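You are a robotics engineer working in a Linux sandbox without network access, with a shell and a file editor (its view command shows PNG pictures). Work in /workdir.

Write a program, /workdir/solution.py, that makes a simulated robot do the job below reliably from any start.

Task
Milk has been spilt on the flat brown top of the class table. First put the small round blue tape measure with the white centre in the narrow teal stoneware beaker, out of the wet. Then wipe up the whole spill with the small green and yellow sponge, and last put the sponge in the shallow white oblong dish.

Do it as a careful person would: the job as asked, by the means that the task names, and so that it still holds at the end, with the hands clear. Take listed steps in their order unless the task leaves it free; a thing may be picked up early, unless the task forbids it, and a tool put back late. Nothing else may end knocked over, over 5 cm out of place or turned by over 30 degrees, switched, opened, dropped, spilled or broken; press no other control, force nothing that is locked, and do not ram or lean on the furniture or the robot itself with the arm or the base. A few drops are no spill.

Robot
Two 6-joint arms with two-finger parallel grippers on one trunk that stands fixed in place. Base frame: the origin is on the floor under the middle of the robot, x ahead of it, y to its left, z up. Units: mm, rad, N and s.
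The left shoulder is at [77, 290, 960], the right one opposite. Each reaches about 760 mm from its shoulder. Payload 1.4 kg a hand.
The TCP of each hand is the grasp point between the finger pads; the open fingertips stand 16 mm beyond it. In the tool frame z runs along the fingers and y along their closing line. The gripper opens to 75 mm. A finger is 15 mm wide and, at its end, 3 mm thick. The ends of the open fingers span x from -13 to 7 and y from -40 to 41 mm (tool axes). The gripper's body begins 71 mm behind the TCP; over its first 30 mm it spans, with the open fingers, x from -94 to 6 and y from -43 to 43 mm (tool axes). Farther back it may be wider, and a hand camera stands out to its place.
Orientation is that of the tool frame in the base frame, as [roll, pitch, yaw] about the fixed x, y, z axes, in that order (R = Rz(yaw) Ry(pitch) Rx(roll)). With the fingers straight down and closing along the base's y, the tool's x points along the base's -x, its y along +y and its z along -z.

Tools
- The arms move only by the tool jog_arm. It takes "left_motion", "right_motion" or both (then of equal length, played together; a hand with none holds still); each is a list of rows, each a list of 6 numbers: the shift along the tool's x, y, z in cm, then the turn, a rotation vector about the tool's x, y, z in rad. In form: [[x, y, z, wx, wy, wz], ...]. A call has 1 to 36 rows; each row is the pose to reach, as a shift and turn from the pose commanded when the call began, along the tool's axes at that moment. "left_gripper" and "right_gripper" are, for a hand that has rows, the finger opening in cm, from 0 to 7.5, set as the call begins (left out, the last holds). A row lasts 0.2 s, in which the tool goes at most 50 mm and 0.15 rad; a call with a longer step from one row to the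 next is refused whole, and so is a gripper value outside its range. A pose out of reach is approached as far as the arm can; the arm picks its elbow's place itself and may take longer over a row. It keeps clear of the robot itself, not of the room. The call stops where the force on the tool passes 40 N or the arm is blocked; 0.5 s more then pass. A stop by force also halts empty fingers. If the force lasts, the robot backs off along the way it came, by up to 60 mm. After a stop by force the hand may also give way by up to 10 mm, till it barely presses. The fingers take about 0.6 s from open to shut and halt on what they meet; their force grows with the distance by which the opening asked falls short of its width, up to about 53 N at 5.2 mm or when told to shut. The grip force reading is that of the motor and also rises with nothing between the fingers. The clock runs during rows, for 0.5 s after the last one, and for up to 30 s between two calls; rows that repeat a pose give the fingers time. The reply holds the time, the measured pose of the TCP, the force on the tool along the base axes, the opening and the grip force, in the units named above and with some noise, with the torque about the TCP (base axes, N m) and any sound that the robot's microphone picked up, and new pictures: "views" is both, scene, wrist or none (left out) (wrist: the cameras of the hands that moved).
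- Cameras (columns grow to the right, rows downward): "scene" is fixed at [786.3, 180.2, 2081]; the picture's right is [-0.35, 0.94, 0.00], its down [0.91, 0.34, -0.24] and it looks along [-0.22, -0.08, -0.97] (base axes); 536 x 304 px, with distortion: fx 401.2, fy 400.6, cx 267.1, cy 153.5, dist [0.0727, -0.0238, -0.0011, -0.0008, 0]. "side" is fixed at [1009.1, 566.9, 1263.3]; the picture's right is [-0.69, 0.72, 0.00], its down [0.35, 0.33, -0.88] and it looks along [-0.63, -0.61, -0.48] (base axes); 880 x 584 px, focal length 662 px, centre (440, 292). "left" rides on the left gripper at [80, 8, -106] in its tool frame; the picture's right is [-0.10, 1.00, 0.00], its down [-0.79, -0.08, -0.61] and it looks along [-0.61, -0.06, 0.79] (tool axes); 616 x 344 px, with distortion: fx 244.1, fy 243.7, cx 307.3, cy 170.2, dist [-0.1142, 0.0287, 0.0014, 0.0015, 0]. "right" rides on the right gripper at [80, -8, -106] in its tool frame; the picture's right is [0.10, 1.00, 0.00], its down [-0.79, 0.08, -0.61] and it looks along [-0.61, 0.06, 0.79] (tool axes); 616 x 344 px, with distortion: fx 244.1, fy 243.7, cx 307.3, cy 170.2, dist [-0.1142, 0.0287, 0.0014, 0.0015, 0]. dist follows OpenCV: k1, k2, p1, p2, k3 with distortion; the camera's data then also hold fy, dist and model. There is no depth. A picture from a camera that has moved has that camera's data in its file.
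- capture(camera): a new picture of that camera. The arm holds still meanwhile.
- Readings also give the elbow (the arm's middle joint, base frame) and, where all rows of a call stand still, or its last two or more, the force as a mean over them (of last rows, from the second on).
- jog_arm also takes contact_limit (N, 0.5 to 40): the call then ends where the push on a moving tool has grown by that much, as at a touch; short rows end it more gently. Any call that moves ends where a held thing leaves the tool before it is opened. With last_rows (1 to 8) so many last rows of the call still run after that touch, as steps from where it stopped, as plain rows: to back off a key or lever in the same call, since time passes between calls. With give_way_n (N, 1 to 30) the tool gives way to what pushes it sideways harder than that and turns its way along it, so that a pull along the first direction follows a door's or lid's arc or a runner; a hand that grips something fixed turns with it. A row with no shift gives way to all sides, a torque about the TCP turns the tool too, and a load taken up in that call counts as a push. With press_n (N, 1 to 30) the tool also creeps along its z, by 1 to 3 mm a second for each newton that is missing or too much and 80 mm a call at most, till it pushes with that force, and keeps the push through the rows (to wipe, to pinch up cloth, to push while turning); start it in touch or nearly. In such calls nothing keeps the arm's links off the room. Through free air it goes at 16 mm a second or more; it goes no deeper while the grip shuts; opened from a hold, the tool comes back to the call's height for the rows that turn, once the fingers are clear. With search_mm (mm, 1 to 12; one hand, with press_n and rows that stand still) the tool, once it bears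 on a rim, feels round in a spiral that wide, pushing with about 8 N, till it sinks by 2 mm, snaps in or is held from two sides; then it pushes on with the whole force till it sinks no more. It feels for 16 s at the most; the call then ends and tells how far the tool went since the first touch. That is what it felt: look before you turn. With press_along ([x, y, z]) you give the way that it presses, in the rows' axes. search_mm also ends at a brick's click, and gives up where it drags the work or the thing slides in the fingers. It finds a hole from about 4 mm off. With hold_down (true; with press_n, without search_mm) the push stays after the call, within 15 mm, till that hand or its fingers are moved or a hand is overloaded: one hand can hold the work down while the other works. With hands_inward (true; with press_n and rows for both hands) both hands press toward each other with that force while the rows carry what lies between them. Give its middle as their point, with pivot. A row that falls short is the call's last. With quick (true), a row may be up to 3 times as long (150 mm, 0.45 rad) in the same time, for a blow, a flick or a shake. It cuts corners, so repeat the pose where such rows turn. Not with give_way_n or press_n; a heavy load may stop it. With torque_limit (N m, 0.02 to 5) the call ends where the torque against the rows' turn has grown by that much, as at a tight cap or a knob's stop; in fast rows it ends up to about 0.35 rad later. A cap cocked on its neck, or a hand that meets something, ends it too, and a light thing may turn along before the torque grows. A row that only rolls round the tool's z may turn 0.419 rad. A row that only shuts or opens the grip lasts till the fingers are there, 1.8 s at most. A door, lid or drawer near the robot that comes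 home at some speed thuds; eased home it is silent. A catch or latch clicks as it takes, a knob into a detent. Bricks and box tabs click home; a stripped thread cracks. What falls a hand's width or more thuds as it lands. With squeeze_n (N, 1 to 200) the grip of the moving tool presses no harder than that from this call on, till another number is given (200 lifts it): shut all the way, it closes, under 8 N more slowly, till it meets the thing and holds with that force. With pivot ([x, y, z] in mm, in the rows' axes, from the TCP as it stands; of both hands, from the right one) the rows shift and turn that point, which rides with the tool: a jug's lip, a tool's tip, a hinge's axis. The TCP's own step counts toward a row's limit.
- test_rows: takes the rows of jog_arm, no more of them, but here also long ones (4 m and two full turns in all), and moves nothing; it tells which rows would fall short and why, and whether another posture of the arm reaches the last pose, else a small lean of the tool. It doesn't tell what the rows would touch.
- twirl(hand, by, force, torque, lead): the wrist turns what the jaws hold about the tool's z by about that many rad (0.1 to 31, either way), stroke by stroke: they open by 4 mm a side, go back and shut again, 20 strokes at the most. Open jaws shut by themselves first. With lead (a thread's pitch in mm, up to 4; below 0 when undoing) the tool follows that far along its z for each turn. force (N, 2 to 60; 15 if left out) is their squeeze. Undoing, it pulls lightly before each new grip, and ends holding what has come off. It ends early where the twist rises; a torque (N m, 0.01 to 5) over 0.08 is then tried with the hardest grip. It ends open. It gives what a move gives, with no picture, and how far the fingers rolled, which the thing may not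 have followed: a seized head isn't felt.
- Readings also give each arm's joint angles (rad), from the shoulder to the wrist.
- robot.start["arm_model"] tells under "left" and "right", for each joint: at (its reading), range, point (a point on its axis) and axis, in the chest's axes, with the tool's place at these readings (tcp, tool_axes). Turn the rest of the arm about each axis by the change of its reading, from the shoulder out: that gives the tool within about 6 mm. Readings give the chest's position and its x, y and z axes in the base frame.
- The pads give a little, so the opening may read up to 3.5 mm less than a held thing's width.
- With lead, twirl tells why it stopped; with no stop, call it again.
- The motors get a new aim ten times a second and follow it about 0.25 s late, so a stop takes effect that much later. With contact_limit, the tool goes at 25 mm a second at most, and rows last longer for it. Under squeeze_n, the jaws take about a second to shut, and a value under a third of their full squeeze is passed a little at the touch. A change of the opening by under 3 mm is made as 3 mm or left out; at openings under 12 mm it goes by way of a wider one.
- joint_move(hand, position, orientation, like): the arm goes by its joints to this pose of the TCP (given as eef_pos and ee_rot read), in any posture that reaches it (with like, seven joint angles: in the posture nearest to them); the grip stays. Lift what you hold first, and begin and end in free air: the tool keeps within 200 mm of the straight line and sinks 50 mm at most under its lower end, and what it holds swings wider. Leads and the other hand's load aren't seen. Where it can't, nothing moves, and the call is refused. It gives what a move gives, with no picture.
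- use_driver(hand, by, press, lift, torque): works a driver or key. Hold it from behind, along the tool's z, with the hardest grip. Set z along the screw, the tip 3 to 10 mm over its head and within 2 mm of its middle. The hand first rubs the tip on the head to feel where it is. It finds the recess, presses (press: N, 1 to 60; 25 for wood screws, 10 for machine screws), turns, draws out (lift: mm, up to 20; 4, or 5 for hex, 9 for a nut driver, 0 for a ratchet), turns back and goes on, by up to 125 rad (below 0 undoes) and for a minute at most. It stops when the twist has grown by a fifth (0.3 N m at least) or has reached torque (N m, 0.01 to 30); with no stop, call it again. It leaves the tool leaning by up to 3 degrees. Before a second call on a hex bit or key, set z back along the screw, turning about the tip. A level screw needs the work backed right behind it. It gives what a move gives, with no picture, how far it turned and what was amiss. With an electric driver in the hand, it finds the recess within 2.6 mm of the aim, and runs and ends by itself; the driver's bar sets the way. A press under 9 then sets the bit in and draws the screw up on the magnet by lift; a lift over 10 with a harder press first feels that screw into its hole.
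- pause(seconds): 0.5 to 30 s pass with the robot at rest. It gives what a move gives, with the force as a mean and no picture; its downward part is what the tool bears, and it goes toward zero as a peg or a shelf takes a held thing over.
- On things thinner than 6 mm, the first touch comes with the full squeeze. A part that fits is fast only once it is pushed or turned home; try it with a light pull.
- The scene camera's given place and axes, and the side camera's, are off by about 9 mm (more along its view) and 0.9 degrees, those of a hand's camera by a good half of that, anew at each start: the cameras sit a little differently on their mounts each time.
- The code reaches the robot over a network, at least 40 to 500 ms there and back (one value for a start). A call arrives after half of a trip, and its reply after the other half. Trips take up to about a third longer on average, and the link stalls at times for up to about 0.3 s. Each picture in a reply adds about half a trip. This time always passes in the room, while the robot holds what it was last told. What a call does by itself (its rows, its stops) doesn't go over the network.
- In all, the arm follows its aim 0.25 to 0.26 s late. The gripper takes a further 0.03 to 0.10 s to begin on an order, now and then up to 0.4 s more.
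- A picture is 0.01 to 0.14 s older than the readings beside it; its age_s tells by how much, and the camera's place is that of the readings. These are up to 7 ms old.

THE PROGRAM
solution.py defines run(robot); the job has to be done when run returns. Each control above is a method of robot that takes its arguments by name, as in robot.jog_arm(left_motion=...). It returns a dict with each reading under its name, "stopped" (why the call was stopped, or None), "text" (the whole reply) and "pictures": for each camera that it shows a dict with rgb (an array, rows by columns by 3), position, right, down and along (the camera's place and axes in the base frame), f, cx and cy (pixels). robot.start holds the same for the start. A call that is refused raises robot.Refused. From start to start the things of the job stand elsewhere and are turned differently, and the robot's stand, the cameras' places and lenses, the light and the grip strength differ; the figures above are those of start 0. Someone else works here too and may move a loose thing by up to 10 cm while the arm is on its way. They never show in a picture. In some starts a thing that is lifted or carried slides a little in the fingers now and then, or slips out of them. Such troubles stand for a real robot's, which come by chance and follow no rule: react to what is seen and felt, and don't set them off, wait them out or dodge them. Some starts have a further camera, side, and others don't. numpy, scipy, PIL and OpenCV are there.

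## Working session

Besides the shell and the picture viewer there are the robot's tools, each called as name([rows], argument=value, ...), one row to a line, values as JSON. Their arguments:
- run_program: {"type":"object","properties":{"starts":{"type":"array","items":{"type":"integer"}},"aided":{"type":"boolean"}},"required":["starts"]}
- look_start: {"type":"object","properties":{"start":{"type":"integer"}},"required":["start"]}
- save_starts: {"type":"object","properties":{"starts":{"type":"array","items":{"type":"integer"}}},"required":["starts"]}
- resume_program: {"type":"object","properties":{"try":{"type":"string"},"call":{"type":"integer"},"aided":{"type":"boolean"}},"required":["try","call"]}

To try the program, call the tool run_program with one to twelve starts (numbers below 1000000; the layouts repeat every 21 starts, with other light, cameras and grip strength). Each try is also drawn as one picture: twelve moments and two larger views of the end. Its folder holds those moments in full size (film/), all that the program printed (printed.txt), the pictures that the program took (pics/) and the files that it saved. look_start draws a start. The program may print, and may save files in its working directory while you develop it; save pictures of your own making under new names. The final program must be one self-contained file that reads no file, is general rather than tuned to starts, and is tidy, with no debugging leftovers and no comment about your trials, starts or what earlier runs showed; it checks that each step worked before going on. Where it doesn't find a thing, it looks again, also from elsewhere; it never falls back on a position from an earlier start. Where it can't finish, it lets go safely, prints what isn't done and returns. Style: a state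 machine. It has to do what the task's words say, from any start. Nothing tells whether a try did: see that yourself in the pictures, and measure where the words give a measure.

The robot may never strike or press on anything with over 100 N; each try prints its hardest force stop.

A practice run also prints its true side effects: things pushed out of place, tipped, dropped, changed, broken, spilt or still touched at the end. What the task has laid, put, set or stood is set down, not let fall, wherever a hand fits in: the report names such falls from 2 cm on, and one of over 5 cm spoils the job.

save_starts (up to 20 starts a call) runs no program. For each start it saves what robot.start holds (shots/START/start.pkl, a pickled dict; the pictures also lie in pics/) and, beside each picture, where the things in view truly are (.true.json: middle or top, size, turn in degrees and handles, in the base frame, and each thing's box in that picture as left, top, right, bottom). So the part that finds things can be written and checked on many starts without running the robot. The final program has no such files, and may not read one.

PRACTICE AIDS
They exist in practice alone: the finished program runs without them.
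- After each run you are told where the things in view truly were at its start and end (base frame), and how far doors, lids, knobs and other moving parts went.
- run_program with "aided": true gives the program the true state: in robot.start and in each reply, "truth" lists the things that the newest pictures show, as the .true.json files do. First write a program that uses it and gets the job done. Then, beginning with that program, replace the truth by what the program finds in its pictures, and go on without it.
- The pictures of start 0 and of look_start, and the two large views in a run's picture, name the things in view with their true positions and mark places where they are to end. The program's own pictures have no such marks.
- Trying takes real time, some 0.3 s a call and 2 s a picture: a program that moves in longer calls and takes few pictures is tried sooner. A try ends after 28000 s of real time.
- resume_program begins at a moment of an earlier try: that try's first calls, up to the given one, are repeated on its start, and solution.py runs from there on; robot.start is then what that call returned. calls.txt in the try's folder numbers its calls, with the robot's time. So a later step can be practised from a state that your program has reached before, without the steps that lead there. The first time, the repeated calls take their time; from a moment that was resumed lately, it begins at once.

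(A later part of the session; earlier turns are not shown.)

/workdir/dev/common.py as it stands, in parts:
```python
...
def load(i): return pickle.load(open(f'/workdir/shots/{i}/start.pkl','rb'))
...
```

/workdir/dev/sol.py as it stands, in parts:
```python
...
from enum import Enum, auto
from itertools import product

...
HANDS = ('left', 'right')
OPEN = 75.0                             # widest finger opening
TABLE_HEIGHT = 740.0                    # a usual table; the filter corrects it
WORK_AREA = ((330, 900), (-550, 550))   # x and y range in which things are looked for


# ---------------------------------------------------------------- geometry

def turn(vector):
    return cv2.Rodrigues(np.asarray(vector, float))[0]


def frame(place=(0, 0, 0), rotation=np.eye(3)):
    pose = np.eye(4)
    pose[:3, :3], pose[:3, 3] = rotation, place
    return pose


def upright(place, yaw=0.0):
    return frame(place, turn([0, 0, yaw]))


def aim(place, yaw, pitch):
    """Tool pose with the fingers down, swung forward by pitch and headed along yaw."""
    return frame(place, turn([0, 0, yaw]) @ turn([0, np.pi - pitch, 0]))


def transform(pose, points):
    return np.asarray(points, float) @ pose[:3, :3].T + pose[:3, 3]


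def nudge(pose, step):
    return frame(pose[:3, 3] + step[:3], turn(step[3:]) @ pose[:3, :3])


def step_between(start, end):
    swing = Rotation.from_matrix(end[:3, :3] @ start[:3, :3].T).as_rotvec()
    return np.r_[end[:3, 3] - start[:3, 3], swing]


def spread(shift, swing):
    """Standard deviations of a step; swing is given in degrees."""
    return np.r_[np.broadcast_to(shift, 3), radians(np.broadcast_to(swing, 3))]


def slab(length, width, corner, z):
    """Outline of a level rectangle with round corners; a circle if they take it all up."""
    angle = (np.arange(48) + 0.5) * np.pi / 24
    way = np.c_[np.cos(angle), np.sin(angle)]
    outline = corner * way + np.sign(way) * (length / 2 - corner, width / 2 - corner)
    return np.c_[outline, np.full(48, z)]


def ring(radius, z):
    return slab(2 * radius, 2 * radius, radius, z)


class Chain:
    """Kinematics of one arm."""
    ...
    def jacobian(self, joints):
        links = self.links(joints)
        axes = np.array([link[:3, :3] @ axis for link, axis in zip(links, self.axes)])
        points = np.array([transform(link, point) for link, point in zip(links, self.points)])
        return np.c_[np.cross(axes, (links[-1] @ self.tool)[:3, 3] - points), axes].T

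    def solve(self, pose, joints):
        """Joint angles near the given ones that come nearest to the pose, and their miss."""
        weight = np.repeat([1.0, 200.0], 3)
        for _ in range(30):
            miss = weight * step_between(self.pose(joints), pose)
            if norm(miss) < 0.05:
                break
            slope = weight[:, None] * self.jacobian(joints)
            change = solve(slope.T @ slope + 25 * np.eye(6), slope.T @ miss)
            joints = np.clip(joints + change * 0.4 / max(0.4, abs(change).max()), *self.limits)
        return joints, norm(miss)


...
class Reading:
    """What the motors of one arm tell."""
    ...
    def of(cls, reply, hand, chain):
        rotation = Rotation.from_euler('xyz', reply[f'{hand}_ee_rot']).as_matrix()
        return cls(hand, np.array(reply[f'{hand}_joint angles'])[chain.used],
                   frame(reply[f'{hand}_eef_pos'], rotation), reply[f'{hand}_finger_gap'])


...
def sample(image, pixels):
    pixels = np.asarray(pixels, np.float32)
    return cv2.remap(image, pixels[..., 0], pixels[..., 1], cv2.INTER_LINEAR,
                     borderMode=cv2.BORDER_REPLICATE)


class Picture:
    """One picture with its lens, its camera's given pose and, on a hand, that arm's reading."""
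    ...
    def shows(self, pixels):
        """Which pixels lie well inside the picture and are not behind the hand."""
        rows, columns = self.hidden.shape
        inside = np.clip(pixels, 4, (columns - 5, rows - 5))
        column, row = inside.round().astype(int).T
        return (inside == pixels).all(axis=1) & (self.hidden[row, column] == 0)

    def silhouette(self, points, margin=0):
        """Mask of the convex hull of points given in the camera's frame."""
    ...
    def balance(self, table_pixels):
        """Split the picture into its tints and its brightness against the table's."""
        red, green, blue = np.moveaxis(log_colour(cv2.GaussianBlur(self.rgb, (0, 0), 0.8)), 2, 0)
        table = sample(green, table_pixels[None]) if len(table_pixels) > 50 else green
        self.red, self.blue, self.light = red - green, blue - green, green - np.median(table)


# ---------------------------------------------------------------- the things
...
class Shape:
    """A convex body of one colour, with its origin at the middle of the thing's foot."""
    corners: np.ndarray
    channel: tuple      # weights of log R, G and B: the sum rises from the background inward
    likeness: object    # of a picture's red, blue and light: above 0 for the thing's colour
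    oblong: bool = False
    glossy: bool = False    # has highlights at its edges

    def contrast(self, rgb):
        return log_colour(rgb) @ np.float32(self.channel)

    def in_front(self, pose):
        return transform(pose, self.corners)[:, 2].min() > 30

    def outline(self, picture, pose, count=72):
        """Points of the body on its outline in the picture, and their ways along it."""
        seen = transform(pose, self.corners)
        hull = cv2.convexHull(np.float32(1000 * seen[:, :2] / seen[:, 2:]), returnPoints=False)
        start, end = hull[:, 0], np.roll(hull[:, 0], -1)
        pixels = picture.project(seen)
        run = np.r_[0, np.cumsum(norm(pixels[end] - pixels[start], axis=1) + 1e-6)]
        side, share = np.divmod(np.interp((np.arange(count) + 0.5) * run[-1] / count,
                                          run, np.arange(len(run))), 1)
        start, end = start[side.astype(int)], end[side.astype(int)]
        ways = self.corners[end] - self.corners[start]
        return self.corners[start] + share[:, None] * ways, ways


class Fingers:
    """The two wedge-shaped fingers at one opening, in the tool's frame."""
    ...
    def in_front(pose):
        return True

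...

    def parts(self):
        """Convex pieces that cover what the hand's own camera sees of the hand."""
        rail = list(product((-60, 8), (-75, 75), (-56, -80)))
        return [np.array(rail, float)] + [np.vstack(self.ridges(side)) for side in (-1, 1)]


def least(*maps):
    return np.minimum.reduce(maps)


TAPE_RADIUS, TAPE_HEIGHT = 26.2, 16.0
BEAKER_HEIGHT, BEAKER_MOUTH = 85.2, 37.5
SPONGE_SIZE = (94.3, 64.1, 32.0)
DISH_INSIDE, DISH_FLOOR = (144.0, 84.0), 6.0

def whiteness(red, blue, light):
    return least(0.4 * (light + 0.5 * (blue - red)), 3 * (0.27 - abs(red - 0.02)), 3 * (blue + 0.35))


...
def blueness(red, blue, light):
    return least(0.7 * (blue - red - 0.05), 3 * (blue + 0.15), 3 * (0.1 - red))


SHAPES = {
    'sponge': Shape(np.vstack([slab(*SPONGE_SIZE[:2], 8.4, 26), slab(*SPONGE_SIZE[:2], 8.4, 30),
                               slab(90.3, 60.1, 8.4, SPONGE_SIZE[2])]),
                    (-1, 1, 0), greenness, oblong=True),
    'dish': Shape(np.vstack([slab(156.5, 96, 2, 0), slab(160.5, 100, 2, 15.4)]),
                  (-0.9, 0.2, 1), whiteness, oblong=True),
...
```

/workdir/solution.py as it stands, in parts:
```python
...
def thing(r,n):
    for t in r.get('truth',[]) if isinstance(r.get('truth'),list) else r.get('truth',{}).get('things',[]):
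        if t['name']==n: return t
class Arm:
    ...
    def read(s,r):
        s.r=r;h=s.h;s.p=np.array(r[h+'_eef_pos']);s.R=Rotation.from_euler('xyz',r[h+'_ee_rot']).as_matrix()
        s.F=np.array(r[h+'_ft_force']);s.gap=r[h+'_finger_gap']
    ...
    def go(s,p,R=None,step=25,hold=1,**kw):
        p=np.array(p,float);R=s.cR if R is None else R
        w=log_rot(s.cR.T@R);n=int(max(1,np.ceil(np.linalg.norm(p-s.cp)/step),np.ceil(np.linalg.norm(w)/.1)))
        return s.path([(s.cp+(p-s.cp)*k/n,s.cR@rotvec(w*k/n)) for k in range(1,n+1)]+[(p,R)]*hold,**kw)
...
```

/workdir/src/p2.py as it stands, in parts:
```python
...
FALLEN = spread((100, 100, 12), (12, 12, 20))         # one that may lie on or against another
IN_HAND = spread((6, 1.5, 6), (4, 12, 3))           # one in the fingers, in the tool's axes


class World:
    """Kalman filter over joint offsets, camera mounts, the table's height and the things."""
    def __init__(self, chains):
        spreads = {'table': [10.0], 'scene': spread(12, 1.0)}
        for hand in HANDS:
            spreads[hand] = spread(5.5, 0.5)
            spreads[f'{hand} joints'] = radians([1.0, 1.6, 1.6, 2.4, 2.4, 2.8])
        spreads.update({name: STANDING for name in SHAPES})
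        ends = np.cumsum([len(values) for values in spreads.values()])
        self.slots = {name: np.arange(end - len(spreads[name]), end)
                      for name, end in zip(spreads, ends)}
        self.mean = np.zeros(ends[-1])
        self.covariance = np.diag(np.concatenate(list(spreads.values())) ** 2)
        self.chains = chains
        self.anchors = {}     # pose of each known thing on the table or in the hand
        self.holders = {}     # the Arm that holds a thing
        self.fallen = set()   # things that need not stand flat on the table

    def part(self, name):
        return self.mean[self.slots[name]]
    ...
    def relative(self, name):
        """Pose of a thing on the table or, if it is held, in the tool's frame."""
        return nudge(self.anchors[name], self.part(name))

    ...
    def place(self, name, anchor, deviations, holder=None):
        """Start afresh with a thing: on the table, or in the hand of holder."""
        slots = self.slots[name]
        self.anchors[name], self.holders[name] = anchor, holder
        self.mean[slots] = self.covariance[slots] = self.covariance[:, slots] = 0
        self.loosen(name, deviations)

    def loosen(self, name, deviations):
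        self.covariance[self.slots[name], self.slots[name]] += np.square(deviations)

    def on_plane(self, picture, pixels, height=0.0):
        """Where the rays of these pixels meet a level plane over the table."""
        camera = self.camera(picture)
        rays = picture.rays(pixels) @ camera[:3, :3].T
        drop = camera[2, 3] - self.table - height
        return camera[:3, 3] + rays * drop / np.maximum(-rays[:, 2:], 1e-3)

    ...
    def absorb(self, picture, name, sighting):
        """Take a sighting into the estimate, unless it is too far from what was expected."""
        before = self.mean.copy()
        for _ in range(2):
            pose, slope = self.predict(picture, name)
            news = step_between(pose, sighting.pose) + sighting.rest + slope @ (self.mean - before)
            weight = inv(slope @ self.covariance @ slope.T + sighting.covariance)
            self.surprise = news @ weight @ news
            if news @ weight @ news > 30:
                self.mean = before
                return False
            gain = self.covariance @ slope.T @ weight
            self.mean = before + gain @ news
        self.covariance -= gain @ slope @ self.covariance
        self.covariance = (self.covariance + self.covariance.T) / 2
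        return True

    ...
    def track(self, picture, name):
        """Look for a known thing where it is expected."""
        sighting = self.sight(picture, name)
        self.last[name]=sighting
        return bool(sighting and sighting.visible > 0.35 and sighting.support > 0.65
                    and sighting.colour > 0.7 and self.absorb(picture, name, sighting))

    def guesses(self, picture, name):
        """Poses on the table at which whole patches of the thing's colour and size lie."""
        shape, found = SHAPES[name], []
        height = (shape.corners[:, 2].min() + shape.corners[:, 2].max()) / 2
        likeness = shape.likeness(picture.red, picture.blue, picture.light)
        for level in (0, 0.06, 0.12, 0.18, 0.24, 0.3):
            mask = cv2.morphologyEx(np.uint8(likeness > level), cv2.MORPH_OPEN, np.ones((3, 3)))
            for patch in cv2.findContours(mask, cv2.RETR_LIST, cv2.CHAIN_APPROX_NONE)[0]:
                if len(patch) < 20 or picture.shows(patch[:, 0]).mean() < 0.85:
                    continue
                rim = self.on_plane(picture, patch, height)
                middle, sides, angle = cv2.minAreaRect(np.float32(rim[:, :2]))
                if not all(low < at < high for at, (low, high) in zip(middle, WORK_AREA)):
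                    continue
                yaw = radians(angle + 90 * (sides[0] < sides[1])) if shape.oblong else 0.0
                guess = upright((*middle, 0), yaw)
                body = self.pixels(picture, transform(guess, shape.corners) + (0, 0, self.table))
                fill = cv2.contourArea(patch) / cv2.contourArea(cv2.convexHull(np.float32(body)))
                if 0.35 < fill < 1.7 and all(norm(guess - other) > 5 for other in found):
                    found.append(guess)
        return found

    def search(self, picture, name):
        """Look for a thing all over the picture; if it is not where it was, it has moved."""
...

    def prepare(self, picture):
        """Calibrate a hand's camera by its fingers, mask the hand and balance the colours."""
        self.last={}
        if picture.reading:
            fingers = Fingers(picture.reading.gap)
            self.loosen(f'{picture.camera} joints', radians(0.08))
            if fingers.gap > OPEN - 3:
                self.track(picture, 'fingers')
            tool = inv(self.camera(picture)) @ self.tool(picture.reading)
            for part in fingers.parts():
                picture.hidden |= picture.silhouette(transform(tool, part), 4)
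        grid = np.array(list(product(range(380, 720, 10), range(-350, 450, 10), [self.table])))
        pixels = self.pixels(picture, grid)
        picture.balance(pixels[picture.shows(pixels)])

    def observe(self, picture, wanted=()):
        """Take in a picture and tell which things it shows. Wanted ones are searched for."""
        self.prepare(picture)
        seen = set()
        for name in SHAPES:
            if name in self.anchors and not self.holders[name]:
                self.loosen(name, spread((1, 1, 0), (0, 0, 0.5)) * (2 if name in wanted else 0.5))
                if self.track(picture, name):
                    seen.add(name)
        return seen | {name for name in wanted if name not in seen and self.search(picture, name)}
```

View /workdir/dev/m.png

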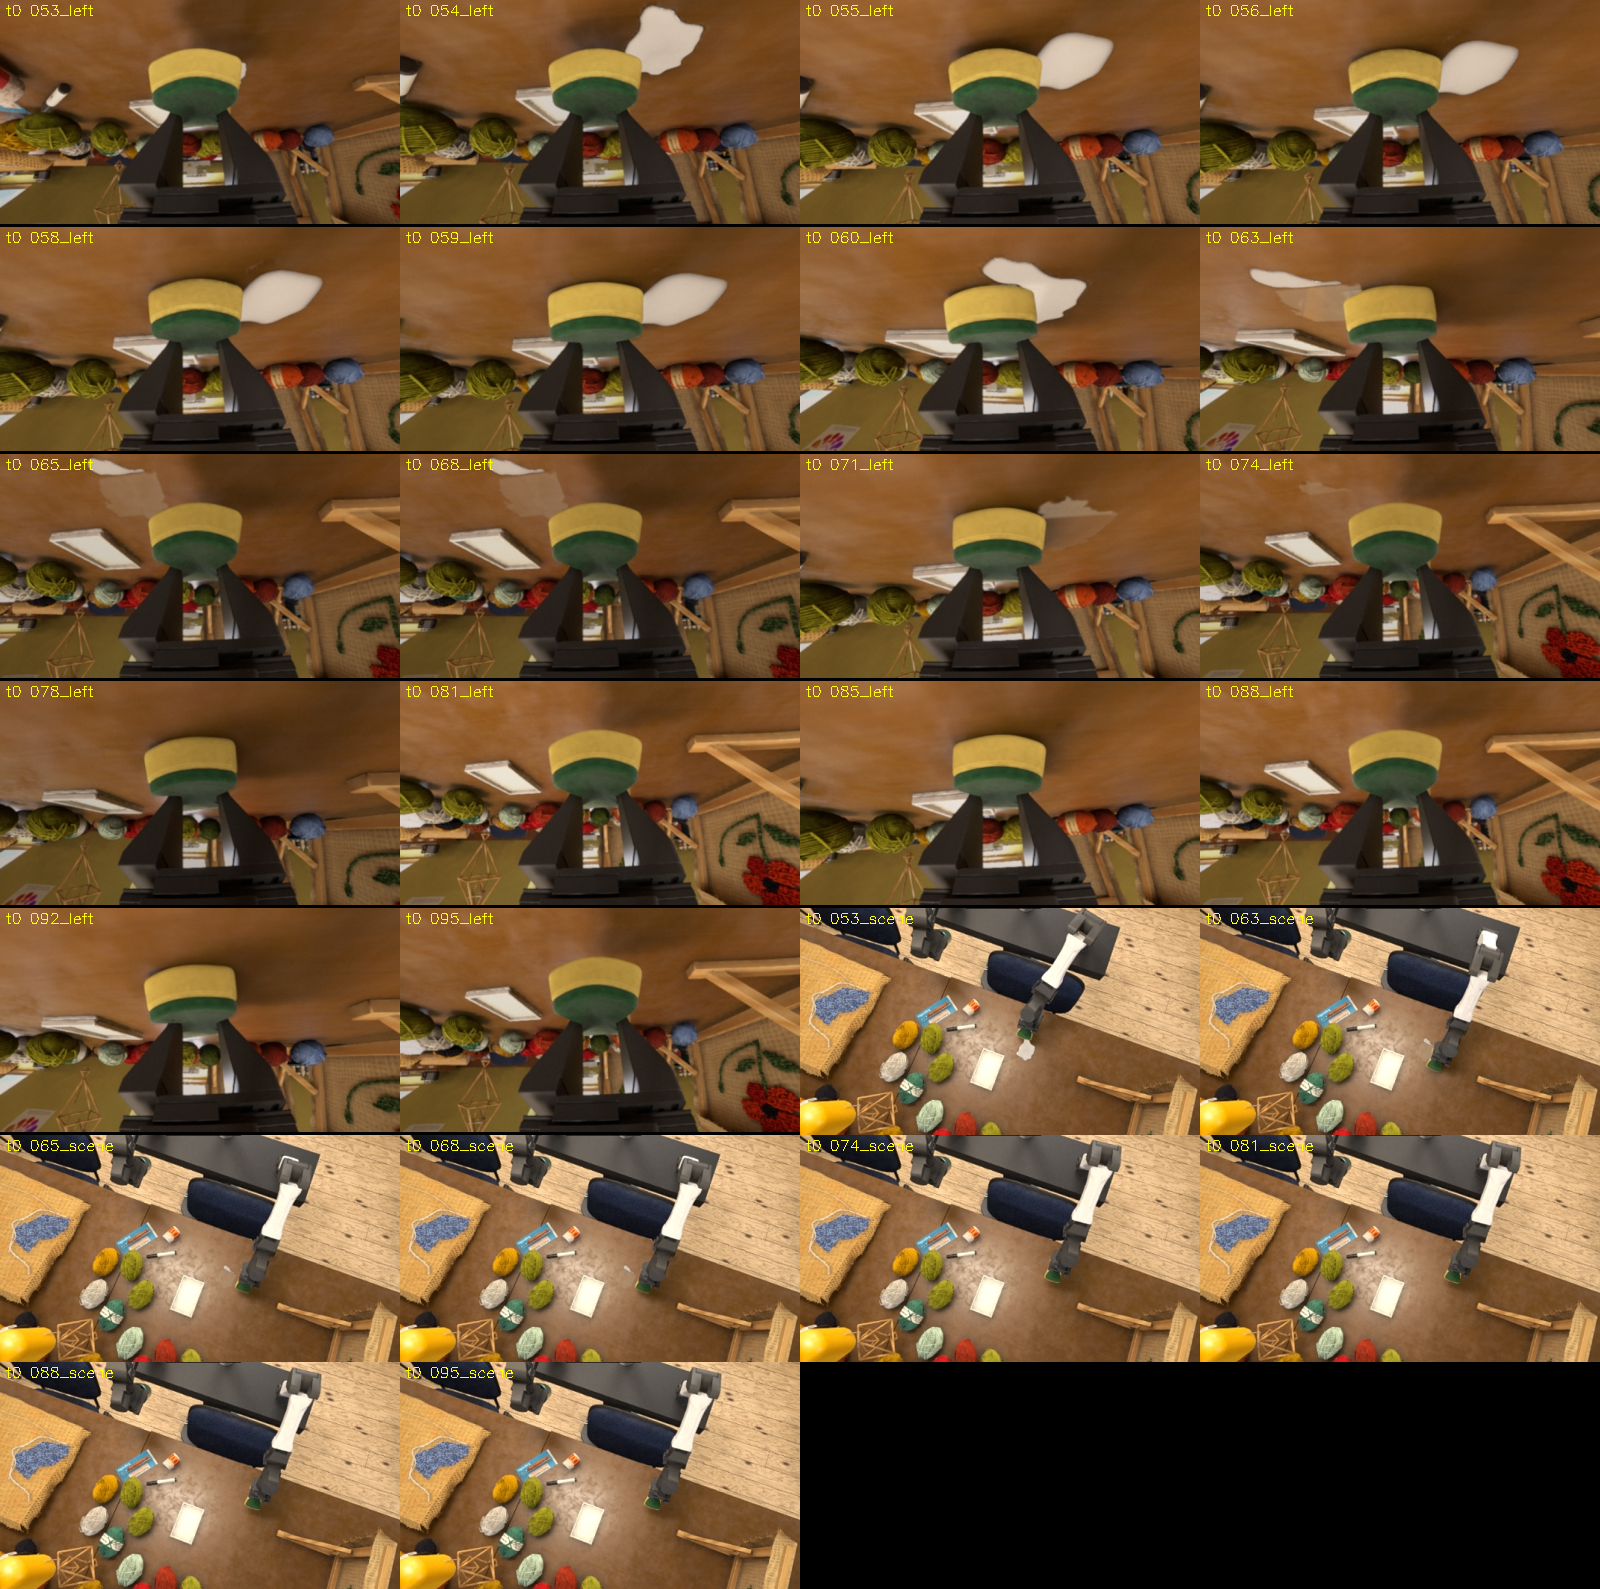

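```bash
cd /workdir; python3 - <<'EOF'
s=open('src/p2.py').read()
s=s.replace("        self.last[name]=sighting\n","").replace("        self.last={}\n","").replace("            self.surprise = news @ weight @ news\n","")
a=s.index("    def prepare(self")
s=s[:a]+'''    def prepare(self, picture):
        """Calibrate a hand's camera by its fingers, mask the hand and balance the colours."""
        if picture.reading:
            self.loosen(f'{picture.camera} joints', radians(0.08))
            if picture.reading.gap > OPEN - 3:
                self.track(picture, 'fingers')
            tool = inv(self.camera(picture)) @ self.tool(picture.reading)
            for part in Fingers(picture.reading.gap).parts():
                picture.hidden |= picture.silhouette(transform(tool, part), 4)
        grid = np.array(list(product(range(380, 720, 10), range(-350, 450, 10), [self.table])))
        pixels = self.pixels(picture, grid)
        picture.balance(pixels[picture.shows(pixels)])

    def cover(self, picture, name, margin):
        """Mask of the pixels that a thing, from its foot to its top, takes up."""
        corners = SHAPES[name].corners
        pose = inv(self.camera(picture)) @ self.pose(name)
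        if not SHAPES[name].in_front(pose):
            return np.zeros_like(picture.hidden)
        return picture.silhouette(transform(pose, np.r_[corners, corners * (1, 1, 0)]), margin)

    def observe(self, picture, wanted=()):
        """Take in a picture and tell which things it shows. Wanted ones are searched for."""
        self.prepare(picture)
        self.recent = self.recent[-7:] + [picture]
        seen = set()
        for name, holder in self.holders.items():
            if holder and holder.hand == picture.camera:
                if SHAPES[name].rigid:
                    self.loosen(name, IN_HAND)
                    seen |= {name} if self.track(picture, name) else set()
                picture.hidden |= self.cover(picture, name, 3 if name in seen else 10)
        for name in SHAPES:
            if name in self.anchors and not self.holders[name]:
                self.loosen(name, DRIFT * (4 if name in wanted else 1))
                seen |= {name} if self.track(picture, name) else set()
        return seen | {name for name in wanted if name not in seen and self.search(picture, name)}

    def forget(self, name):
        del self.anchors[name], self.holders[name]

    def crowded(self, points, own=None, milk=None):
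        """Which points may lie in something: no recent picture shows bare table behind them."""
        free = points[:, 2] > self.table + CLUTTER_HEIGHT
        for picture in self.recent:
            clear = picture.bare | (self.cover(picture, own, 3) > 0 if own else False)
            if milk is not None:
                puddle = np.c_[milk, np.full(len(milk), self.table)]
                clear |= picture.silhouette(transform(inv(self.camera(picture)), puddle), 3) > 0
            pixels = self.pixels(picture, points)
            free |= picture.shows(pixels) & (sample(np.float32(clear), pixels[None])[0] > 0.9)
        return ~free

    def puddles(self, picture):
        """Outlines (x, y) of the white patches that have bare table all round, largest first."""
        white = np.uint8(whiteness(picture.red, picture.blue, picture.light + 0.2) > 0)
        white &= 1 - self.cover(picture, 'dish', 3)
        white = cv2.morphologyEx(white, cv2.MORPH_OPEN, np.ones((3, 3)))
        outlines = []
        for patch in cv2.findContours(white, cv2.RETR_EXTERNAL, cv2.CHAIN_APPROX_NONE)[0]:
            if len(patch) < 30 or not picture.shows(patch[:, 0]).all():
                continue
            inside = cv2.fillPoly(np.zeros_like(white), [patch], 1)
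            around = cv2.dilate(inside, np.ones((11, 11))) > cv2.dilate(inside, np.ones((5, 5)))
            outline = cv2.convexHull(np.float32(self.on_plane(picture, patch)[:, :2]))[:, 0]
            if picture.bare[around].mean() > 0.8 and in_work_area(outline.mean(axis=0)):
                outlines.append(outline)
        return sorted(outlines, key=cv2.contourArea, reverse=True)

    def film(self, pictures, milk):
        """Area of what is left of a puddle: paler than the table round it in all that show it."""
        low, high = milk.min(axis=0) - 40, milk.max(axis=0) + 40
        cells = np.array(list(product(*map(np.arange, low, high, (2, 2)))), float)
        outside = -np.array([cv2.pointPolygonTest(milk, cell, True) for cell in cells])
        basis = np.c_[cells - cells.mean(axis=0), np.ones(len(cells))]
        pale = np.full(len(cells), np.inf)
        for picture in pictures:
            pixels = self.pixels(picture, np.c_[cells, np.full(len(cells), self.table)])
            shown = picture.shows(pixels)
            tint = sample(picture.blue - picture.red, pixels[None])[0]
            dry = shown & (outside > 10) & (sample(np.uint8(picture.bare), pixels[None])[0] > 0)
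            if dry.sum() > 200:
                table = basis @ np.linalg.lstsq(basis[dry], tint[dry], rcond=None)[0]
                pale[shown] = np.minimum(pale, tint - table)[shown]
        return 4.0 * np.sum((pale > 0.12) & (outside < 6))
'''
s=s.replace("""                if not all(low < at < high for at, (low, high) in zip(middle, WORK_AREA)):""","""                if not in_work_area(middle):""")
s=s.replace("""IN_HAND = spread((6, 1.5, 6), (4, 12, 3))           # one in the fingers, in the tool's axes
""","""IN_HAND = spread((4, 0.7, 4), (2, 8, 2))            # a slide in the fingers, in the tool's axes
DRIFT = spread((0.5, 0.5, 0), (0, 0, 0.25))         # from one picture to the next


def in_work_area(place):
    return all(low < at < high for at, (low, high) in zip(place, WORK_AREA))
""")
s=s.replace("""        self.fallen = set()   # things that need not stand flat on the table
""","""        self.fallen = set()   # things that need not stand flat on the table
        self.recent = []      # the last few pictures
""")
open('src/p2.py','w').write(s)
s=open('src/p1.py').read()
s=s.replace("""WORK_AREA = (""","""CLUTTER_HEIGHT = 100.0                  # of the things that stand about on the table
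WORK_AREA = (""")
s=s.replace("    glossy: bool = False ","    rigid: bool = True      # keeps its shape in the fingers\n    glossy: bool = False ")
s=s.replace("(-1, 1, 0), greenness, oblong=True)","(-1, 1, 0), greenness, oblong=True, rigid=False)")
s=s.replace("""green - np.median(table)
""","""green - np.median(table)
        self.bare = brownness(self.red, self.blue) > 0
""")
s=s.replace("""def whiteness(""","""def brownness(red, blue):
    return least(red - 0.18, 0.8 - red, -0.2 - blue, 0.35 - abs(blue + 1.3 * red))


def whiteness(""")
open('src/p1.py','w').write(s)
EOF
cat > src/p3.py <<'EOF'


# ---------------------------------------------------------------- the arms

class Setback(Exception):
    """A step went wrong in a way that another attempt may mend."""


class Arm:
    """One arm, moved to true poses in spite of its soft and sticky joints."""
    FRICTION = radians([0.17, 0.65, 0.35, 0.25, 0.4, 0.3])        # by which each joint trails
    STIFFNESS = 1000 * np.array([75.0, 70, 70, 11, 11, 9])        # N mm / rad
    ELBOW, LEAST_BEND = 2, 0.55

    def __init__(self, robot, world, hand):
        self.robot, self.world, self.hand = robot, world, hand
        self.chain, self.side = world.chains[hand], 1 if hand == 'left' else -1
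        self.reading = Reading.of(robot.start, hand, self.chain)
        self.command = self.reading.tool
        self.lead = np.array([-self.FRICTION, self.FRICTION])     # for falling and rising joints
        self.load = None

    @property
    def pose(self):
        return self.world.tool(self.reading)

    def heading(self, place):
        """Yaw of the line from the arm's base to a place."""
        return np.arctan2(*(place[:2] - self.chain.points[0, :2])[::-1])

    def joints_for(self, pose):
        offsets = self.world.part(f'{self.hand} joints')
        joints, miss = self.chain.solve(pose, self.chain.rest + offsets, offsets)
        return joints - offsets, miss

    def reaches(self, *poses):
        solutions = (self.joints_for(pose) for pose in poses)
        return all(miss < 1 and joints[self.ELBOW] > self.LEAST_BEND for joints, miss in solutions)

    def send(self, poses, **options):
        """Play commanded poses, and check that nothing stopped the arm or left its hand."""
        rows = [step_between(np.eye(4), inv(self.command) @ pose) * np.repeat([0.1, 1], 3)
                for pose in poses]
        reply = self.robot.jog_arm(**{f'{self.hand}_motion': np.array(rows).tolist()}, **options)
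        self.reading = Reading.of(reply, self.hand, self.chain)
        self.command = self.reading.tool if reply['stopped'] else poses[-1]
        if self.load and self.reading.gap < 12:
            raise Setback(f'the {self.load} slipped out of the fingers')
        if reply['stopped']:
            raise Setback(f'the {self.hand} arm stopped: {reply["stopped"]}')

    def move(self, pose, pace=30.0, press=0.0):
        """Go straight to a pose, leading each joint by what it trailed when it last went that way.

        With press, the joints are also wound up so far that the tool bears down with that force.
        """
        goal = self.joints_for(pose)[0]
        way = step_between(pose, self.pose)
        length = max(norm(way[:3]), 200 * norm(way[3:]))
        before = self.joints_for(nudge(pose, way * 30 / length))[0] if length > 30 else self.reading.joints
        senses = (goal > before).astype(int), np.arange(6)
        aimed = goal + self.lead[senses] - press * self.chain.jacobian(goal)[2] / self.STIFFNESS
        step = step_between(self.command, self.chain.pose(aimed))
        count = int(np.clip(np.ceil(max(norm(step[:3]) / pace, norm(step[3:]) / 0.1)), 1, 35))
        shares = np.r_[np.linspace(0, 1, count + 1)[1:], 1]
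        self.send([nudge(self.command, share * step) for share in shares])
        if not press:
            self.lead[senses] = np.clip(aimed - self.reading.joints, -0.035, 0.035)

    def settle(self, pose, pace=15.0, tolerance=1.5):
        """Go to a pose and correct until the tool is there; tell how far off it stays."""
        for _ in range(5):
            miss = norm(step_between(self.pose, pose)[:3])
            if miss < tolerance:
                break
            self.move(pose, pace)
        return norm(step_between(self.pose, pose)[:3])

    def above_clutter(self, pose):
        rise = self.world.table + CLUTTER_HEIGHT + 30 - pose[2, 3]
        return frame((0, 0, max(rise, 0))) @ pose

    def rise(self):
        if self.above_clutter(self.pose)[2, 3] > self.pose[2, 3] + 10:
            self.move(self.above_clutter(self.pose), 20)

    def travel(self, pose):
        """Go to a pose by a way that passes over everything on the table."""
        self.rise()
        self.move(self.above_clutter(pose))
        if self.above_clutter(pose)[2, 3] > pose[2, 3] + 1:
            self.move(pose, 20)

    def park(self):
        home = aim((330, self.side * 330, self.world.table + 240), 0, 0)
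        if norm(step_between(self.pose, home)[:3]) > 30:
            self.travel(home)

    def set_fingers(self, gap, squeeze=200.0):
        rows = 6 if gap == 0 else 3
        self.send([self.command] * rows, squeeze_n=squeeze, **{f'{self.hand}_gripper': gap / 10})

    def take(self, name, squeeze, widths):
        """Shut the fingers on a thing, and check by their opening that they have it."""
        self.set_fingers(0, squeeze)
        if not widths[0] < self.reading.gap < widths[1]:
            self.set_fingers(OPEN)
            raise Setback(f'the fingers missed the {name}')
        held = inv(self.pose) @ self.world.pose(name)
        held[1, 3] = 0
        self.world.place(name, held, IN_HAND, holder=self)
        self.load = name

    def release(self, gap):
        """Open the fingers this far; the thing is then expected where it was held."""
        name, self.load = self.load, None
        anchor = frame((0, 0, -self.world.table)) @ self.world.pose(name)
        self.world.place(name, anchor, spread(6, 5))
        self.world.fallen.add(name)
        self.set_fingers(gap)

    def holding(self, pose):
        """The tool's pose at which its load has this pose."""
        return pose @ inv(self.world.relative(self.load))
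EOF
cat > src/p4.py <<'EOF'


# ---------------------------------------------------------------- planning

def backed_off(pose, distance):
    return pose @ frame((0, 0, -distance))


def raised(pose, height):
    return frame((0, 0, height)) @ pose


def yaw_of(pose):
    return np.arctan2(pose[1, 0], pose[0, 0])


def tip_at(pose, height):
    """The same tool pose, shifted up or down till the fingers' lowest point is at this height."""
    return raised(pose, height - transform(pose, Fingers(OPEN).points())[:, 2].min())


def best_grasp(world, arm, name, options):
    """Of (cost, pose) pairs, the pose within reach that is cheapest and has room for the hand."""
    hand = np.r_[Fingers(OPEN + 8).points(), Fingers(OPEN).points(), CAMERA]
    hand = np.r_[hand, hand - (0, 0, 15), hand - (0, 0, 35)]
    points = np.array([transform(pose, hand) for _, pose in options])
    points[..., 2] = np.maximum(points[..., 2], world.table + 4)
    crowding = [world.crowded(each, own=name).sum() for each in points]
    for index in np.argsort(np.add([cost for cost, _ in options], crowding)):
        grasp = options[index][1]
        if arm.reaches(grasp, backed_off(grasp, STANDOFFS[0])):
            return grasp
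    raise Setback(f'the {name} is out of reach')


def tape_grasp(world, arm):
    """Across the tape's round side, with the fingertips down at its foot."""
    middle = transform(world.pose('tape'), (0, 0, TAPE_HEIGHT / 2))
    options = []
    for swing, pitch in product(range(-90, 91, 15), (15, 5, 25, 35, 45, 50)):
        pose = aim(middle, arm.heading(middle) + radians(swing), radians(pitch)) @ frame((2, 0, -6))
        cost = abs(swing) / 20 + abs(pitch - 15) / 8
        options.append((cost, tip_at(pose, middle[2] - TAPE_HEIGHT / 2 + 1)))
    return best_grasp(world, arm, 'tape', options)


def sponge_grasp(world, arm):
    """Across the sponge's width, leaning about as far as the reach to the dish will ask for."""
    sponge = world.pose('sponge')
    options = []
    for flip, pitch in product((0, np.pi), (42, 46, 36, 30, 22)):
        yaw = yaw_of(sponge) + flip
        pose = aim(transform(upright(sponge[:3, 3], yaw), (-4, 0, 0)), yaw, radians(pitch))
        cost = abs(pitch - 42) / 3 + 4 * (1 - np.cos(yaw - arm.heading(sponge[:3, 3])))
        options.append((cost, tip_at(pose, sponge[2, 3] + 10)))
    return best_grasp(world, arm, 'sponge', options)


def tape_release(world, arm):
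    """Tool pose with the tape as deep in the beaker as leaves the fingers room to let go."""
    beaker = world.pose('beaker')[:3, 3]
    held = world.relative('tape')
    middle = transform(held, (0, 0, TAPE_HEIGHT / 2))
    points = np.r_[Fingers(arm.reading.gap + LET_GO).points(), transform(held, SHAPES['tape'].corners)]
    for pitch in radians(range(15, 61, 2)):
        lean = aim((0, 0, 0), arm.heading(beaker), pitch)
        for depth in range(60, -11, -2):
            pose = frame((0, 0, -depth)) @ lean @ frame(-middle)
            x, y, z = transform(pose, points).T
            if ((z > 3) | (np.hypot(x, y) < BEAKER_MOUTH + 0.16 * z - 2.5)).all():
                break
        pose = frame(beaker + (0, 0, BEAKER_HEIGHT)) @ pose
        if arm.reaches(pose, raised(pose, HOVER)):
            return pose
    raise Setback('the beaker is out of reach')


def sponge_release(world, arm):
    """Tool pose with the sponge lengthwise on the dish's floor, as level as the reach allows."""
    dish = world.pose('dish')
    yaw = yaw_of(dish) + np.pi * (np.cos(yaw_of(dish) - arm.heading(dish[:3, 3])) < 0)
    for tilt, short in product(radians(range(0, 19, 3)), (0, 6, 12)):
        near_end = frame((-short - SPONGE_SIZE[0] / 2, 0, DISH_FLOOR), turn([0, -tilt, 0]))
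        pose = arm.holding(upright(dish[:3, 3], yaw) @ near_end @ frame((SPONGE_SIZE[0] / 2, 0, 0)))
        if arm.reaches(pose, raised(pose, HOVER)):
            return pose
    raise Setback('the dish is out of reach')


def wiping_lanes(world, arm, milk):
    """Pairs of sponge poses: the ends of overlapping strokes across the milk, short of any thing."""
    middle = np.r_[(milk.min(axis=0) + milk.max(axis=0)) / 2, world.table]
    patch = upright(middle, arm.heading(middle))
    flat = transform(inv(patch), np.c_[milk, np.full(len(milk), world.table)])
    (near, right, _), (far, left, _) = flat.min(axis=0), flat.max(axis=0)
    footprint = np.vstack([slab(SPONGE_SIZE[0] + grow, SPONGE_SIZE[1] + grow, 12 + grow / 2, 5)
                           for grow in (0, 16)])
    count = int(np.ceil((far - near) / 35))
    lanes = []
    for x in near + (np.arange(count) + 0.5) * (far - near) / count:
        stops = [patch @ frame((x, y, 0)) for y in np.arange(right - 20, left + 21, 4)]
        runs = [list(run) for blocked, run in groupby(
            stops, lambda stop: world.crowded(transform(stop, footprint), milk=milk).sum() > 1)
            if not blocked]
        run = max(runs, key=len, default=[])
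        if len(run) > 5 and arm.reaches(arm.holding(run[0]), arm.holding(run[-1])):
            lanes.append((run[-1], run[0]))
    if not lanes:
        raise Setback('there is no room to wipe')
    return lanes


def viewpoint(world, arm, spot, distance=190, swing=0.0, aside=0.0):
    """A tool pose within reach from which the hand's camera sees a spot on the table."""
    spot = np.r_[spot[:2], world.table + 20]
    for pitch in radians(range(25 if arm.load else 10, 66, 5)):
        pose = aim(spot, arm.heading(spot) + swing, pitch) @ frame((0, aside, -distance))
        if arm.reaches(arm.above_clutter(pose)):
            return arm.above_clutter(pose)
    return None


def overlap(one, other):
    """Shared area of two convex outlines against that of the larger."""
    return cv2.intersectConvexConvex(one, other)[0] / max(map(cv2.contourArea, (one, other)))


# ---------------------------------------------------------------- the job

class State(Enum):
    SURVEY = auto()
    PICK_TAPE = auto()
    PUT_TAPE = auto()
    CHECK_TAPE = auto()
    FIND_SPILL = auto()
    PICK_SPONGE = auto()
    WIPE = auto()
    CHECK_SPILL = auto()
    PUT_SPONGE = auto()
    CHECK_SPONGE = auto()
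    RECOVER = auto()
    GIVE_UP = auto()
    FINISH = auto()


class Job:
    """The state machine: each state is the method of its name, which returns the next state."""
    STEPS = {'tape': 'the tape measure is not in the beaker',
             'milk': 'the milk is not wiped up',
             'sponge': 'the sponge is not in the dish'}
    SETBACKS = 14

    def __init__(self, robot):
        start = robot.start
        chest = frame(start['chest position'], np.transpose(start['chest axes']))
        self.robot = robot
        self.world = World({hand: Chain(start['arm_model'][hand], chest) for hand in HANDS})
        self.arms = {hand: Arm(robot, self.world, hand) for hand in HANDS}
        self.arm = self.arms['right']    # the one at work
        self.milk = None                 # outline of the spill
        self.picked_at = None            # tool pose at which the load was taken up
        self.done = set()
        self.setbacks = 0

    def run(self):
        state = State.SURVEY
        while state:
            try:
                state = getattr(self, state.name.lower())()
            except (Setback, self.robot.Refused) as trouble:
                print(f'{state.name}: {trouble}')
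                self.setbacks += 1
                if state is State.FINISH:
                    state = None
                elif state is State.GIVE_UP:
                    state = State.FINISH
                else:
                    state = State.RECOVER if self.setbacks < self.SETBACKS else State.GIVE_UP
        for step, complaint in self.STEPS.items():
            if step not in self.done:
                print(f'Not done: {complaint}.')

    # ---- looking

    def take_in(self, reply, camera, wanted):
        chain = self.world.chains.get(camera)
        picture = Picture(camera, reply['pictures'][camera], chain and Reading.of(reply, camera, chain))
        if chain:
            self.arms[camera].reading = picture.reading
        return self.world.observe(picture, wanted)

    def look(self, *wanted, camera=None):
        """Take a picture, by the working hand unless told otherwise; tell what it shows."""
        camera = camera or self.arm.hand
        return self.take_in(self.robot.capture(camera=camera), camera, wanted)

    def unknown(self):
        return [name for name in SHAPES if name not in self.world.anchors and name not in self.done]

    def work_at(self, *places):
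        """Make the arm on the side of these places the working one, and park the other."""
        if not self.arm.load:
            hand = 'left' if np.mean([place[1] for place in places]) > 0 else 'right'
            self.arms['right' if hand == 'left' else 'left'].park()
            self.arm = self.arms[hand]

    def roam(self, near=None):
        """Bring a hand's camera to one viewpoint after another: round near, then all over."""
        aside = 130 * self.arm.side if self.arm.load == 'sponge' else 0
        views = [] if near is None else [(near, 0, aside), (near, 0.5, -aside), (near, -0.5, aside)]
        sweep = [(np.array([x, self.arm.side * y]), 0, 0)
                 for y, x in product((80, 250, -80, -250), (620, 470))]
        for spot, swing, shift in views + sweep:
            if spot is not near:
                self.work_at(spot)
            pose = viewpoint(self.world, self.arm, spot, swing=swing, aside=shift)
            if pose is not None:
                self.arm.travel(pose)
                yield

    def find(self, name):
        near = self.world.pose(name)[:2, 3] if name in self.world.anchors else None
        for _ in self.roam(near):
            if name in self.look(*{name, *self.unknown()}):
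                return
        raise Setback(f'the {name} is not to be seen')

    def place_of(self, name):
        if name not in self.world.anchors:
            self.find(name)
        return self.world.pose(name)[:3, 3]

    def confirm(self, name, pose, leeway):
        """Check that a thing is still about where it was when this pose for the tool was planned."""
        before = self.world.pose(name)
        if name not in self.look(name):
            raise Setback(f'the {name} is no longer where it was')
        moved = self.world.pose(name) @ inv(before)
        if norm((moved @ pose - pose)[:2, 3]) > leeway:
            raise Setback(f'the {name} has moved')

    def pick(self, name, plan, squeeze, widths):
        """Close in on a thing along the fingers, looking at it on each stage, and lift it."""
        arm, world = self.arm, self.world
        grasp = inv(world.pose(name)) @ plan(world, arm)
        arm.travel(backed_off(world.pose(name) @ grasp, STANDOFFS[0]))
        if name not in self.look(name):
            self.find(name)
            raise Setback(f'the {name} had moved')
        grasp = inv(world.pose(name)) @ plan(world, arm)
        arm.travel(backed_off(world.pose(name) @ grasp, STANDOFFS[0]))
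        for distance in STANDOFFS[1:]:
            pose = world.pose(name) @ grasp
            arm.settle(backed_off(pose, distance), tolerance=1.5 + distance / 15)
            self.confirm(name, pose, 5 + distance / 6)
        arm.settle(world.pose(name) @ grasp, tolerance=2.5)
        self.picked_at = arm.pose
        arm.take(name, squeeze, widths)
        arm.rise()

    # ---- the states

    def survey(self):
        for camera in ('scene', *HANDS):
            self.take_in(self.robot.start, camera, self.unknown())
        self.work_at(self.place_of('tape'))
        self.place_of('beaker')
        return State.PICK_TAPE

    def pick_tape(self):
        self.work_at(self.place_of('beaker'), self.place_of('tape'))
        self.pick('tape', tape_grasp, squeeze=25, widths=(47, 57))
        return State.PUT_TAPE

    def put_tape(self):
        arm, world = self.arm, self.world
        arm.travel(backed_off(tape_release(world, arm), 130))
        if 'beaker' not in self.look('beaker'):
            self.find('beaker')
            raise Setback('the beaker had moved')
        arm.travel(raised(tape_release(world, arm), HOVER))
        self.confirm('beaker', arm.pose, 12)
        for height in (20, 8, 0):
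            pose = tape_release(world, arm)
            arm.settle(raised(pose, height), pace=10)
            if height != 8:
                self.confirm('beaker', pose, 5)
        arm.release(arm.reading.gap + LET_GO)
        world.forget('tape')
        arm.set_fingers(40)
        arm.move(raised(arm.pose, HOVER), 10)
        arm.set_fingers(OPEN)
        return State.CHECK_TAPE

    def check_tape(self):
        self.arm.park()
        self.look('tape', camera='scene')
        picture, world = self.world.recent[-1], self.world
        mouth = transform(world.pose('beaker'), ring(BEAKER_MOUTH, BEAKER_HEIGHT))
        mouth = picture.silhouette(transform(inv(world.camera(picture)), mouth)) > 0
        if np.mean(blueness(picture.red, picture.blue, picture.light)[mouth] > 0.12) < 0.1:
            self.find('tape')
            return State.PICK_TAPE
        if 'tape' in world.anchors:
            world.forget('tape')
        self.done.add('tape')
        return State.FIND_SPILL

    def find_spill(self):
        """The spill is a white patch that lies flat: two viewpoints put it on the same place."""
        world = self.world
        self.work_at(self.place_of('sponge'), self.place_of('dish'))
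        self.look(camera='scene')
        self.look()
        earlier = world.recent[-2:]
        first = [outline for picture in earlier for outline in world.puddles(picture)[:1]]
        for _ in self.roam(max(first, key=cv2.contourArea).mean(axis=0) if first else None):
            self.look('dish')
            for outline in world.puddles(world.recent[-1])[:1]:
                others = [other for picture in earlier for other in world.puddles(picture)]
                if any(overlap(outline, other) > 0.7 for other in others):
                    self.milk = outline
                    return State.PICK_SPONGE
            earlier.append(world.recent[-1])
        raise Setback('the spill is not to be seen')

    def pick_sponge(self):
        self.work_at(self.place_of('sponge'), self.place_of('dish'), self.milk.mean(axis=0))
        self.pick('sponge', sponge_grasp, squeeze=15, widths=(15, 66))
        return State.PUT_SPONGE if 'milk' in self.done else State.WIPE

    def wipe(self):
        arm = self.arm
        lanes = wiping_lanes(self.world, arm, self.milk)
        start = arm.holding(lanes[0][0])
        arm.travel(raised(start, 25))
        arm.move(start, 8, press=WIPING_FORCE)
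        drag = np.zeros((2, 3))
        for lane in lanes + lanes[::-1]:
            for end in (1, 0):
                pose = arm.holding(lane[end])
                arm.move(frame(drag[end]) @ pose, 12, press=WIPING_FORCE)
                drag[end, :2] = np.clip(drag[end] + 0.7 * (pose - arm.pose)[:3, 3], -25, 25)[:2]
        arm.move(raised(start, 25), 12)
        return State.CHECK_SPILL

    def check_spill(self):
        pictures = []
        for aside in (-120, 120):
            pose = viewpoint(self.world, self.arm, self.milk.mean(axis=0), 150, aside=aside * self.arm.side)
            if pose is not None:
                self.arm.travel(pose)
                self.look()
                pictures.append(self.world.recent[-1])
        if self.world.film(pictures, self.milk) > 40:
            raise Setback('some milk is left')
        self.done.add('milk')
        return State.PUT_SPONGE

    def put_sponge(self):
        arm, world = self.arm, self.world
        self.find('dish')
        pose = sponge_release(world, arm)
        arm.travel(raised(pose, HOVER))
        self.look()
        pose = sponge_release(world, arm)
        arm.settle(raised(pose, 14))
        arm.move(pose, 6, press=1.5)
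        arm.release(OPEN - 3)
        arm.move(raised(arm.pose, HOVER), 10)
        arm.set_fingers(OPEN)
        return State.CHECK_SPONGE

    def check_sponge(self):
        self.arm.travel(backed_off(self.arm.pose, 90))
        if not {'sponge', 'dish'} <= self.look('sponge', 'dish'):
            self.find('dish')
            self.find('sponge')
        on_dish = inv(self.world.pose('dish')) @ self.world.pose('sponge')
        foot = transform(on_dish, slab(*SPONGE_SIZE[:2], 8.4, 0))
        if (abs(foot[:, :2]) > np.divide(DISH_INSIDE, 2) + 3).any():
            raise Setback('the sponge does not lie inside the dish')
        self.done.add('sponge')
        return State.FINISH

    def recover(self):
        """Get the hand clear, see what it still has, and go on with the first step not done."""
        arm, world = self.arm, self.world
        lost = arm.load if arm.reading.gap < 12 else None
        if lost:
            arm.release(OPEN)
            world.place(lost, upright(world.pose(lost)[:3, 3] * (1, 1, 0), yaw_of(world.pose(lost))), FALLEN)
        arm.rise()
        if not arm.load and arm.reading.gap < OPEN - 3:
            arm.set_fingers(OPEN)
        if 'tape' not in self.done:
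            if arm.load:
                return State.PUT_TAPE
            return State.CHECK_TAPE if lost or 'tape' not in world.anchors else State.PICK_TAPE
        if self.milk is None:
            return State.FIND_SPILL
        if not arm.load:
            if lost:
                self.find('sponge')
            return State.PICK_SPONGE
        return State.PUT_SPONGE if 'milk' in self.done else State.WIPE

    def give_up(self):
        """Set a load down again where it was taken up."""
        if self.arm.load:
            self.arm.travel(raised(self.picked_at, 20))
            self.arm.move(self.picked_at, 6, press=1.0)
            self.arm.release(OPEN)
        return State.FINISH

    def finish(self):
        self.arm.park()


def run(robot):
    Job(robot).run()
EOF
python3 - <<'EOF'
s=open('/workdir/src/p1.py').read()
s=s.replace("from itertools import product","from itertools import groupby, product")
s=s.replace('''    def solve(self, pose, joints):
        """Joint angles near the given ones that come nearest to the pose, and their miss."""
''','''    def solve(self, pose, joints, offsets):
        """Joint angles near the given ones that come nearest to the pose, and their miss."""
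        limits = self.limits + offsets + [[0.03], [-0.03]]
''').replace("abs(change).max()), *self.limits)","abs(change).max()), *limits)")
s=s.replace('''    def parts(self):''','''    def points(self):
        """Points along all the long edges of both fingers."""
        ridges = np.array([self.ridges(side) for side in (-1, 1)]).reshape(8, -1, 3)
        return np.concatenate([ridges, (ridges[:, 1:] + ridges[:, :-1]) / 2], axis=1).reshape(-1, 3)

    def parts(self):''')
s=s.replace('''def least(*maps):''','''CAMERA = np.array(list(product((65, 95), (-22, 22), (-92, -122))), float)    # in the tool's frame


def least(*maps):''')
s=s.replace("""# x and y range in which things are looked for
""","""# x and y range in which things are looked for
STANDOFFS = (150, 80, 35, 0)            # distances at which the hand looks as it closes in
HOVER = 50.0                            # height over its place from which a load is lowered
LET_GO = 5.0                            # by which the fingers open inside the beaker
WIPING_FORCE = 5.0
""")
open('/workdir/src/p1.py','w').write(s)
EOF
cat > dev/wrap.py <<'EOF'


import pickle as _pk
_run = run
class _Rec:
    def __init__(s, r): s.r = r; s.start = r.start; s.Refused = r.Refused; s.log = [('start', {}, r.start)]
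    def __getattr__(s, n):
        def f(**k):
            try: rep = getattr(s.r, n)(**k)
            except s.r.Refused as e:
                s.log.append((n, k, str(e))); raise
            s.log.append((n, k, rep)); return rep
        return f
def run(robot):
    r = _Rec(robot)
    try: _run(r)
    finally:
        _pk.dump(r.log, open('calls.pkl', 'wb')); print(len(r.log), 'calls', r.log[-1][2]['time'] if isinstance(r.log[-1][2], dict) else '')
EOF
cat > mk.sh <<'EOF'
#!/bin/bash
cd /workdir; cat src/p1.py src/p2.py src/p3.py src/p4.py > dev/sol.py
if [ "$1" = pure ]; then cp dev/sol.py solution.py; else cat dev/sol.py dev/wrap.py > solution.py; fi
python3 -m py_compile solution.py && rm -rf __pycache__
EOF
chmod +x mk.sh; ./mk.sh; wc -l solution.py; python3 -c "
import pickle;s=pickle.load(open('shots/0/start.pkl','rb'));print(s['arm_model']['left']['range'],s['arm_model']['left']['at'],s['arm_model']['left']['point'])"
```

```text
1226 solution.py
[[-2.58309, 3.01942], [-1.53589, 2.05949], [0.0, 0.0], [0.03491, 3.05433], [-1.53589, 1.53589], [0.03491, 3.10669], [-2.05949, 2.05949]] [0.5133, 0.23195, 0.0, 1.42052, 1.48353, 1.5694, 0.51156] [[60.0, 300.0, -40.9], [77.4, 290.2, 0.0], [77.4, 290.2, 0.0], [130.3, 260.4, 256.9], [347.2, 138.1, 296.8], [382.0, 118.5, 223.0], [347.8, 137.7, 187.5]]
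```

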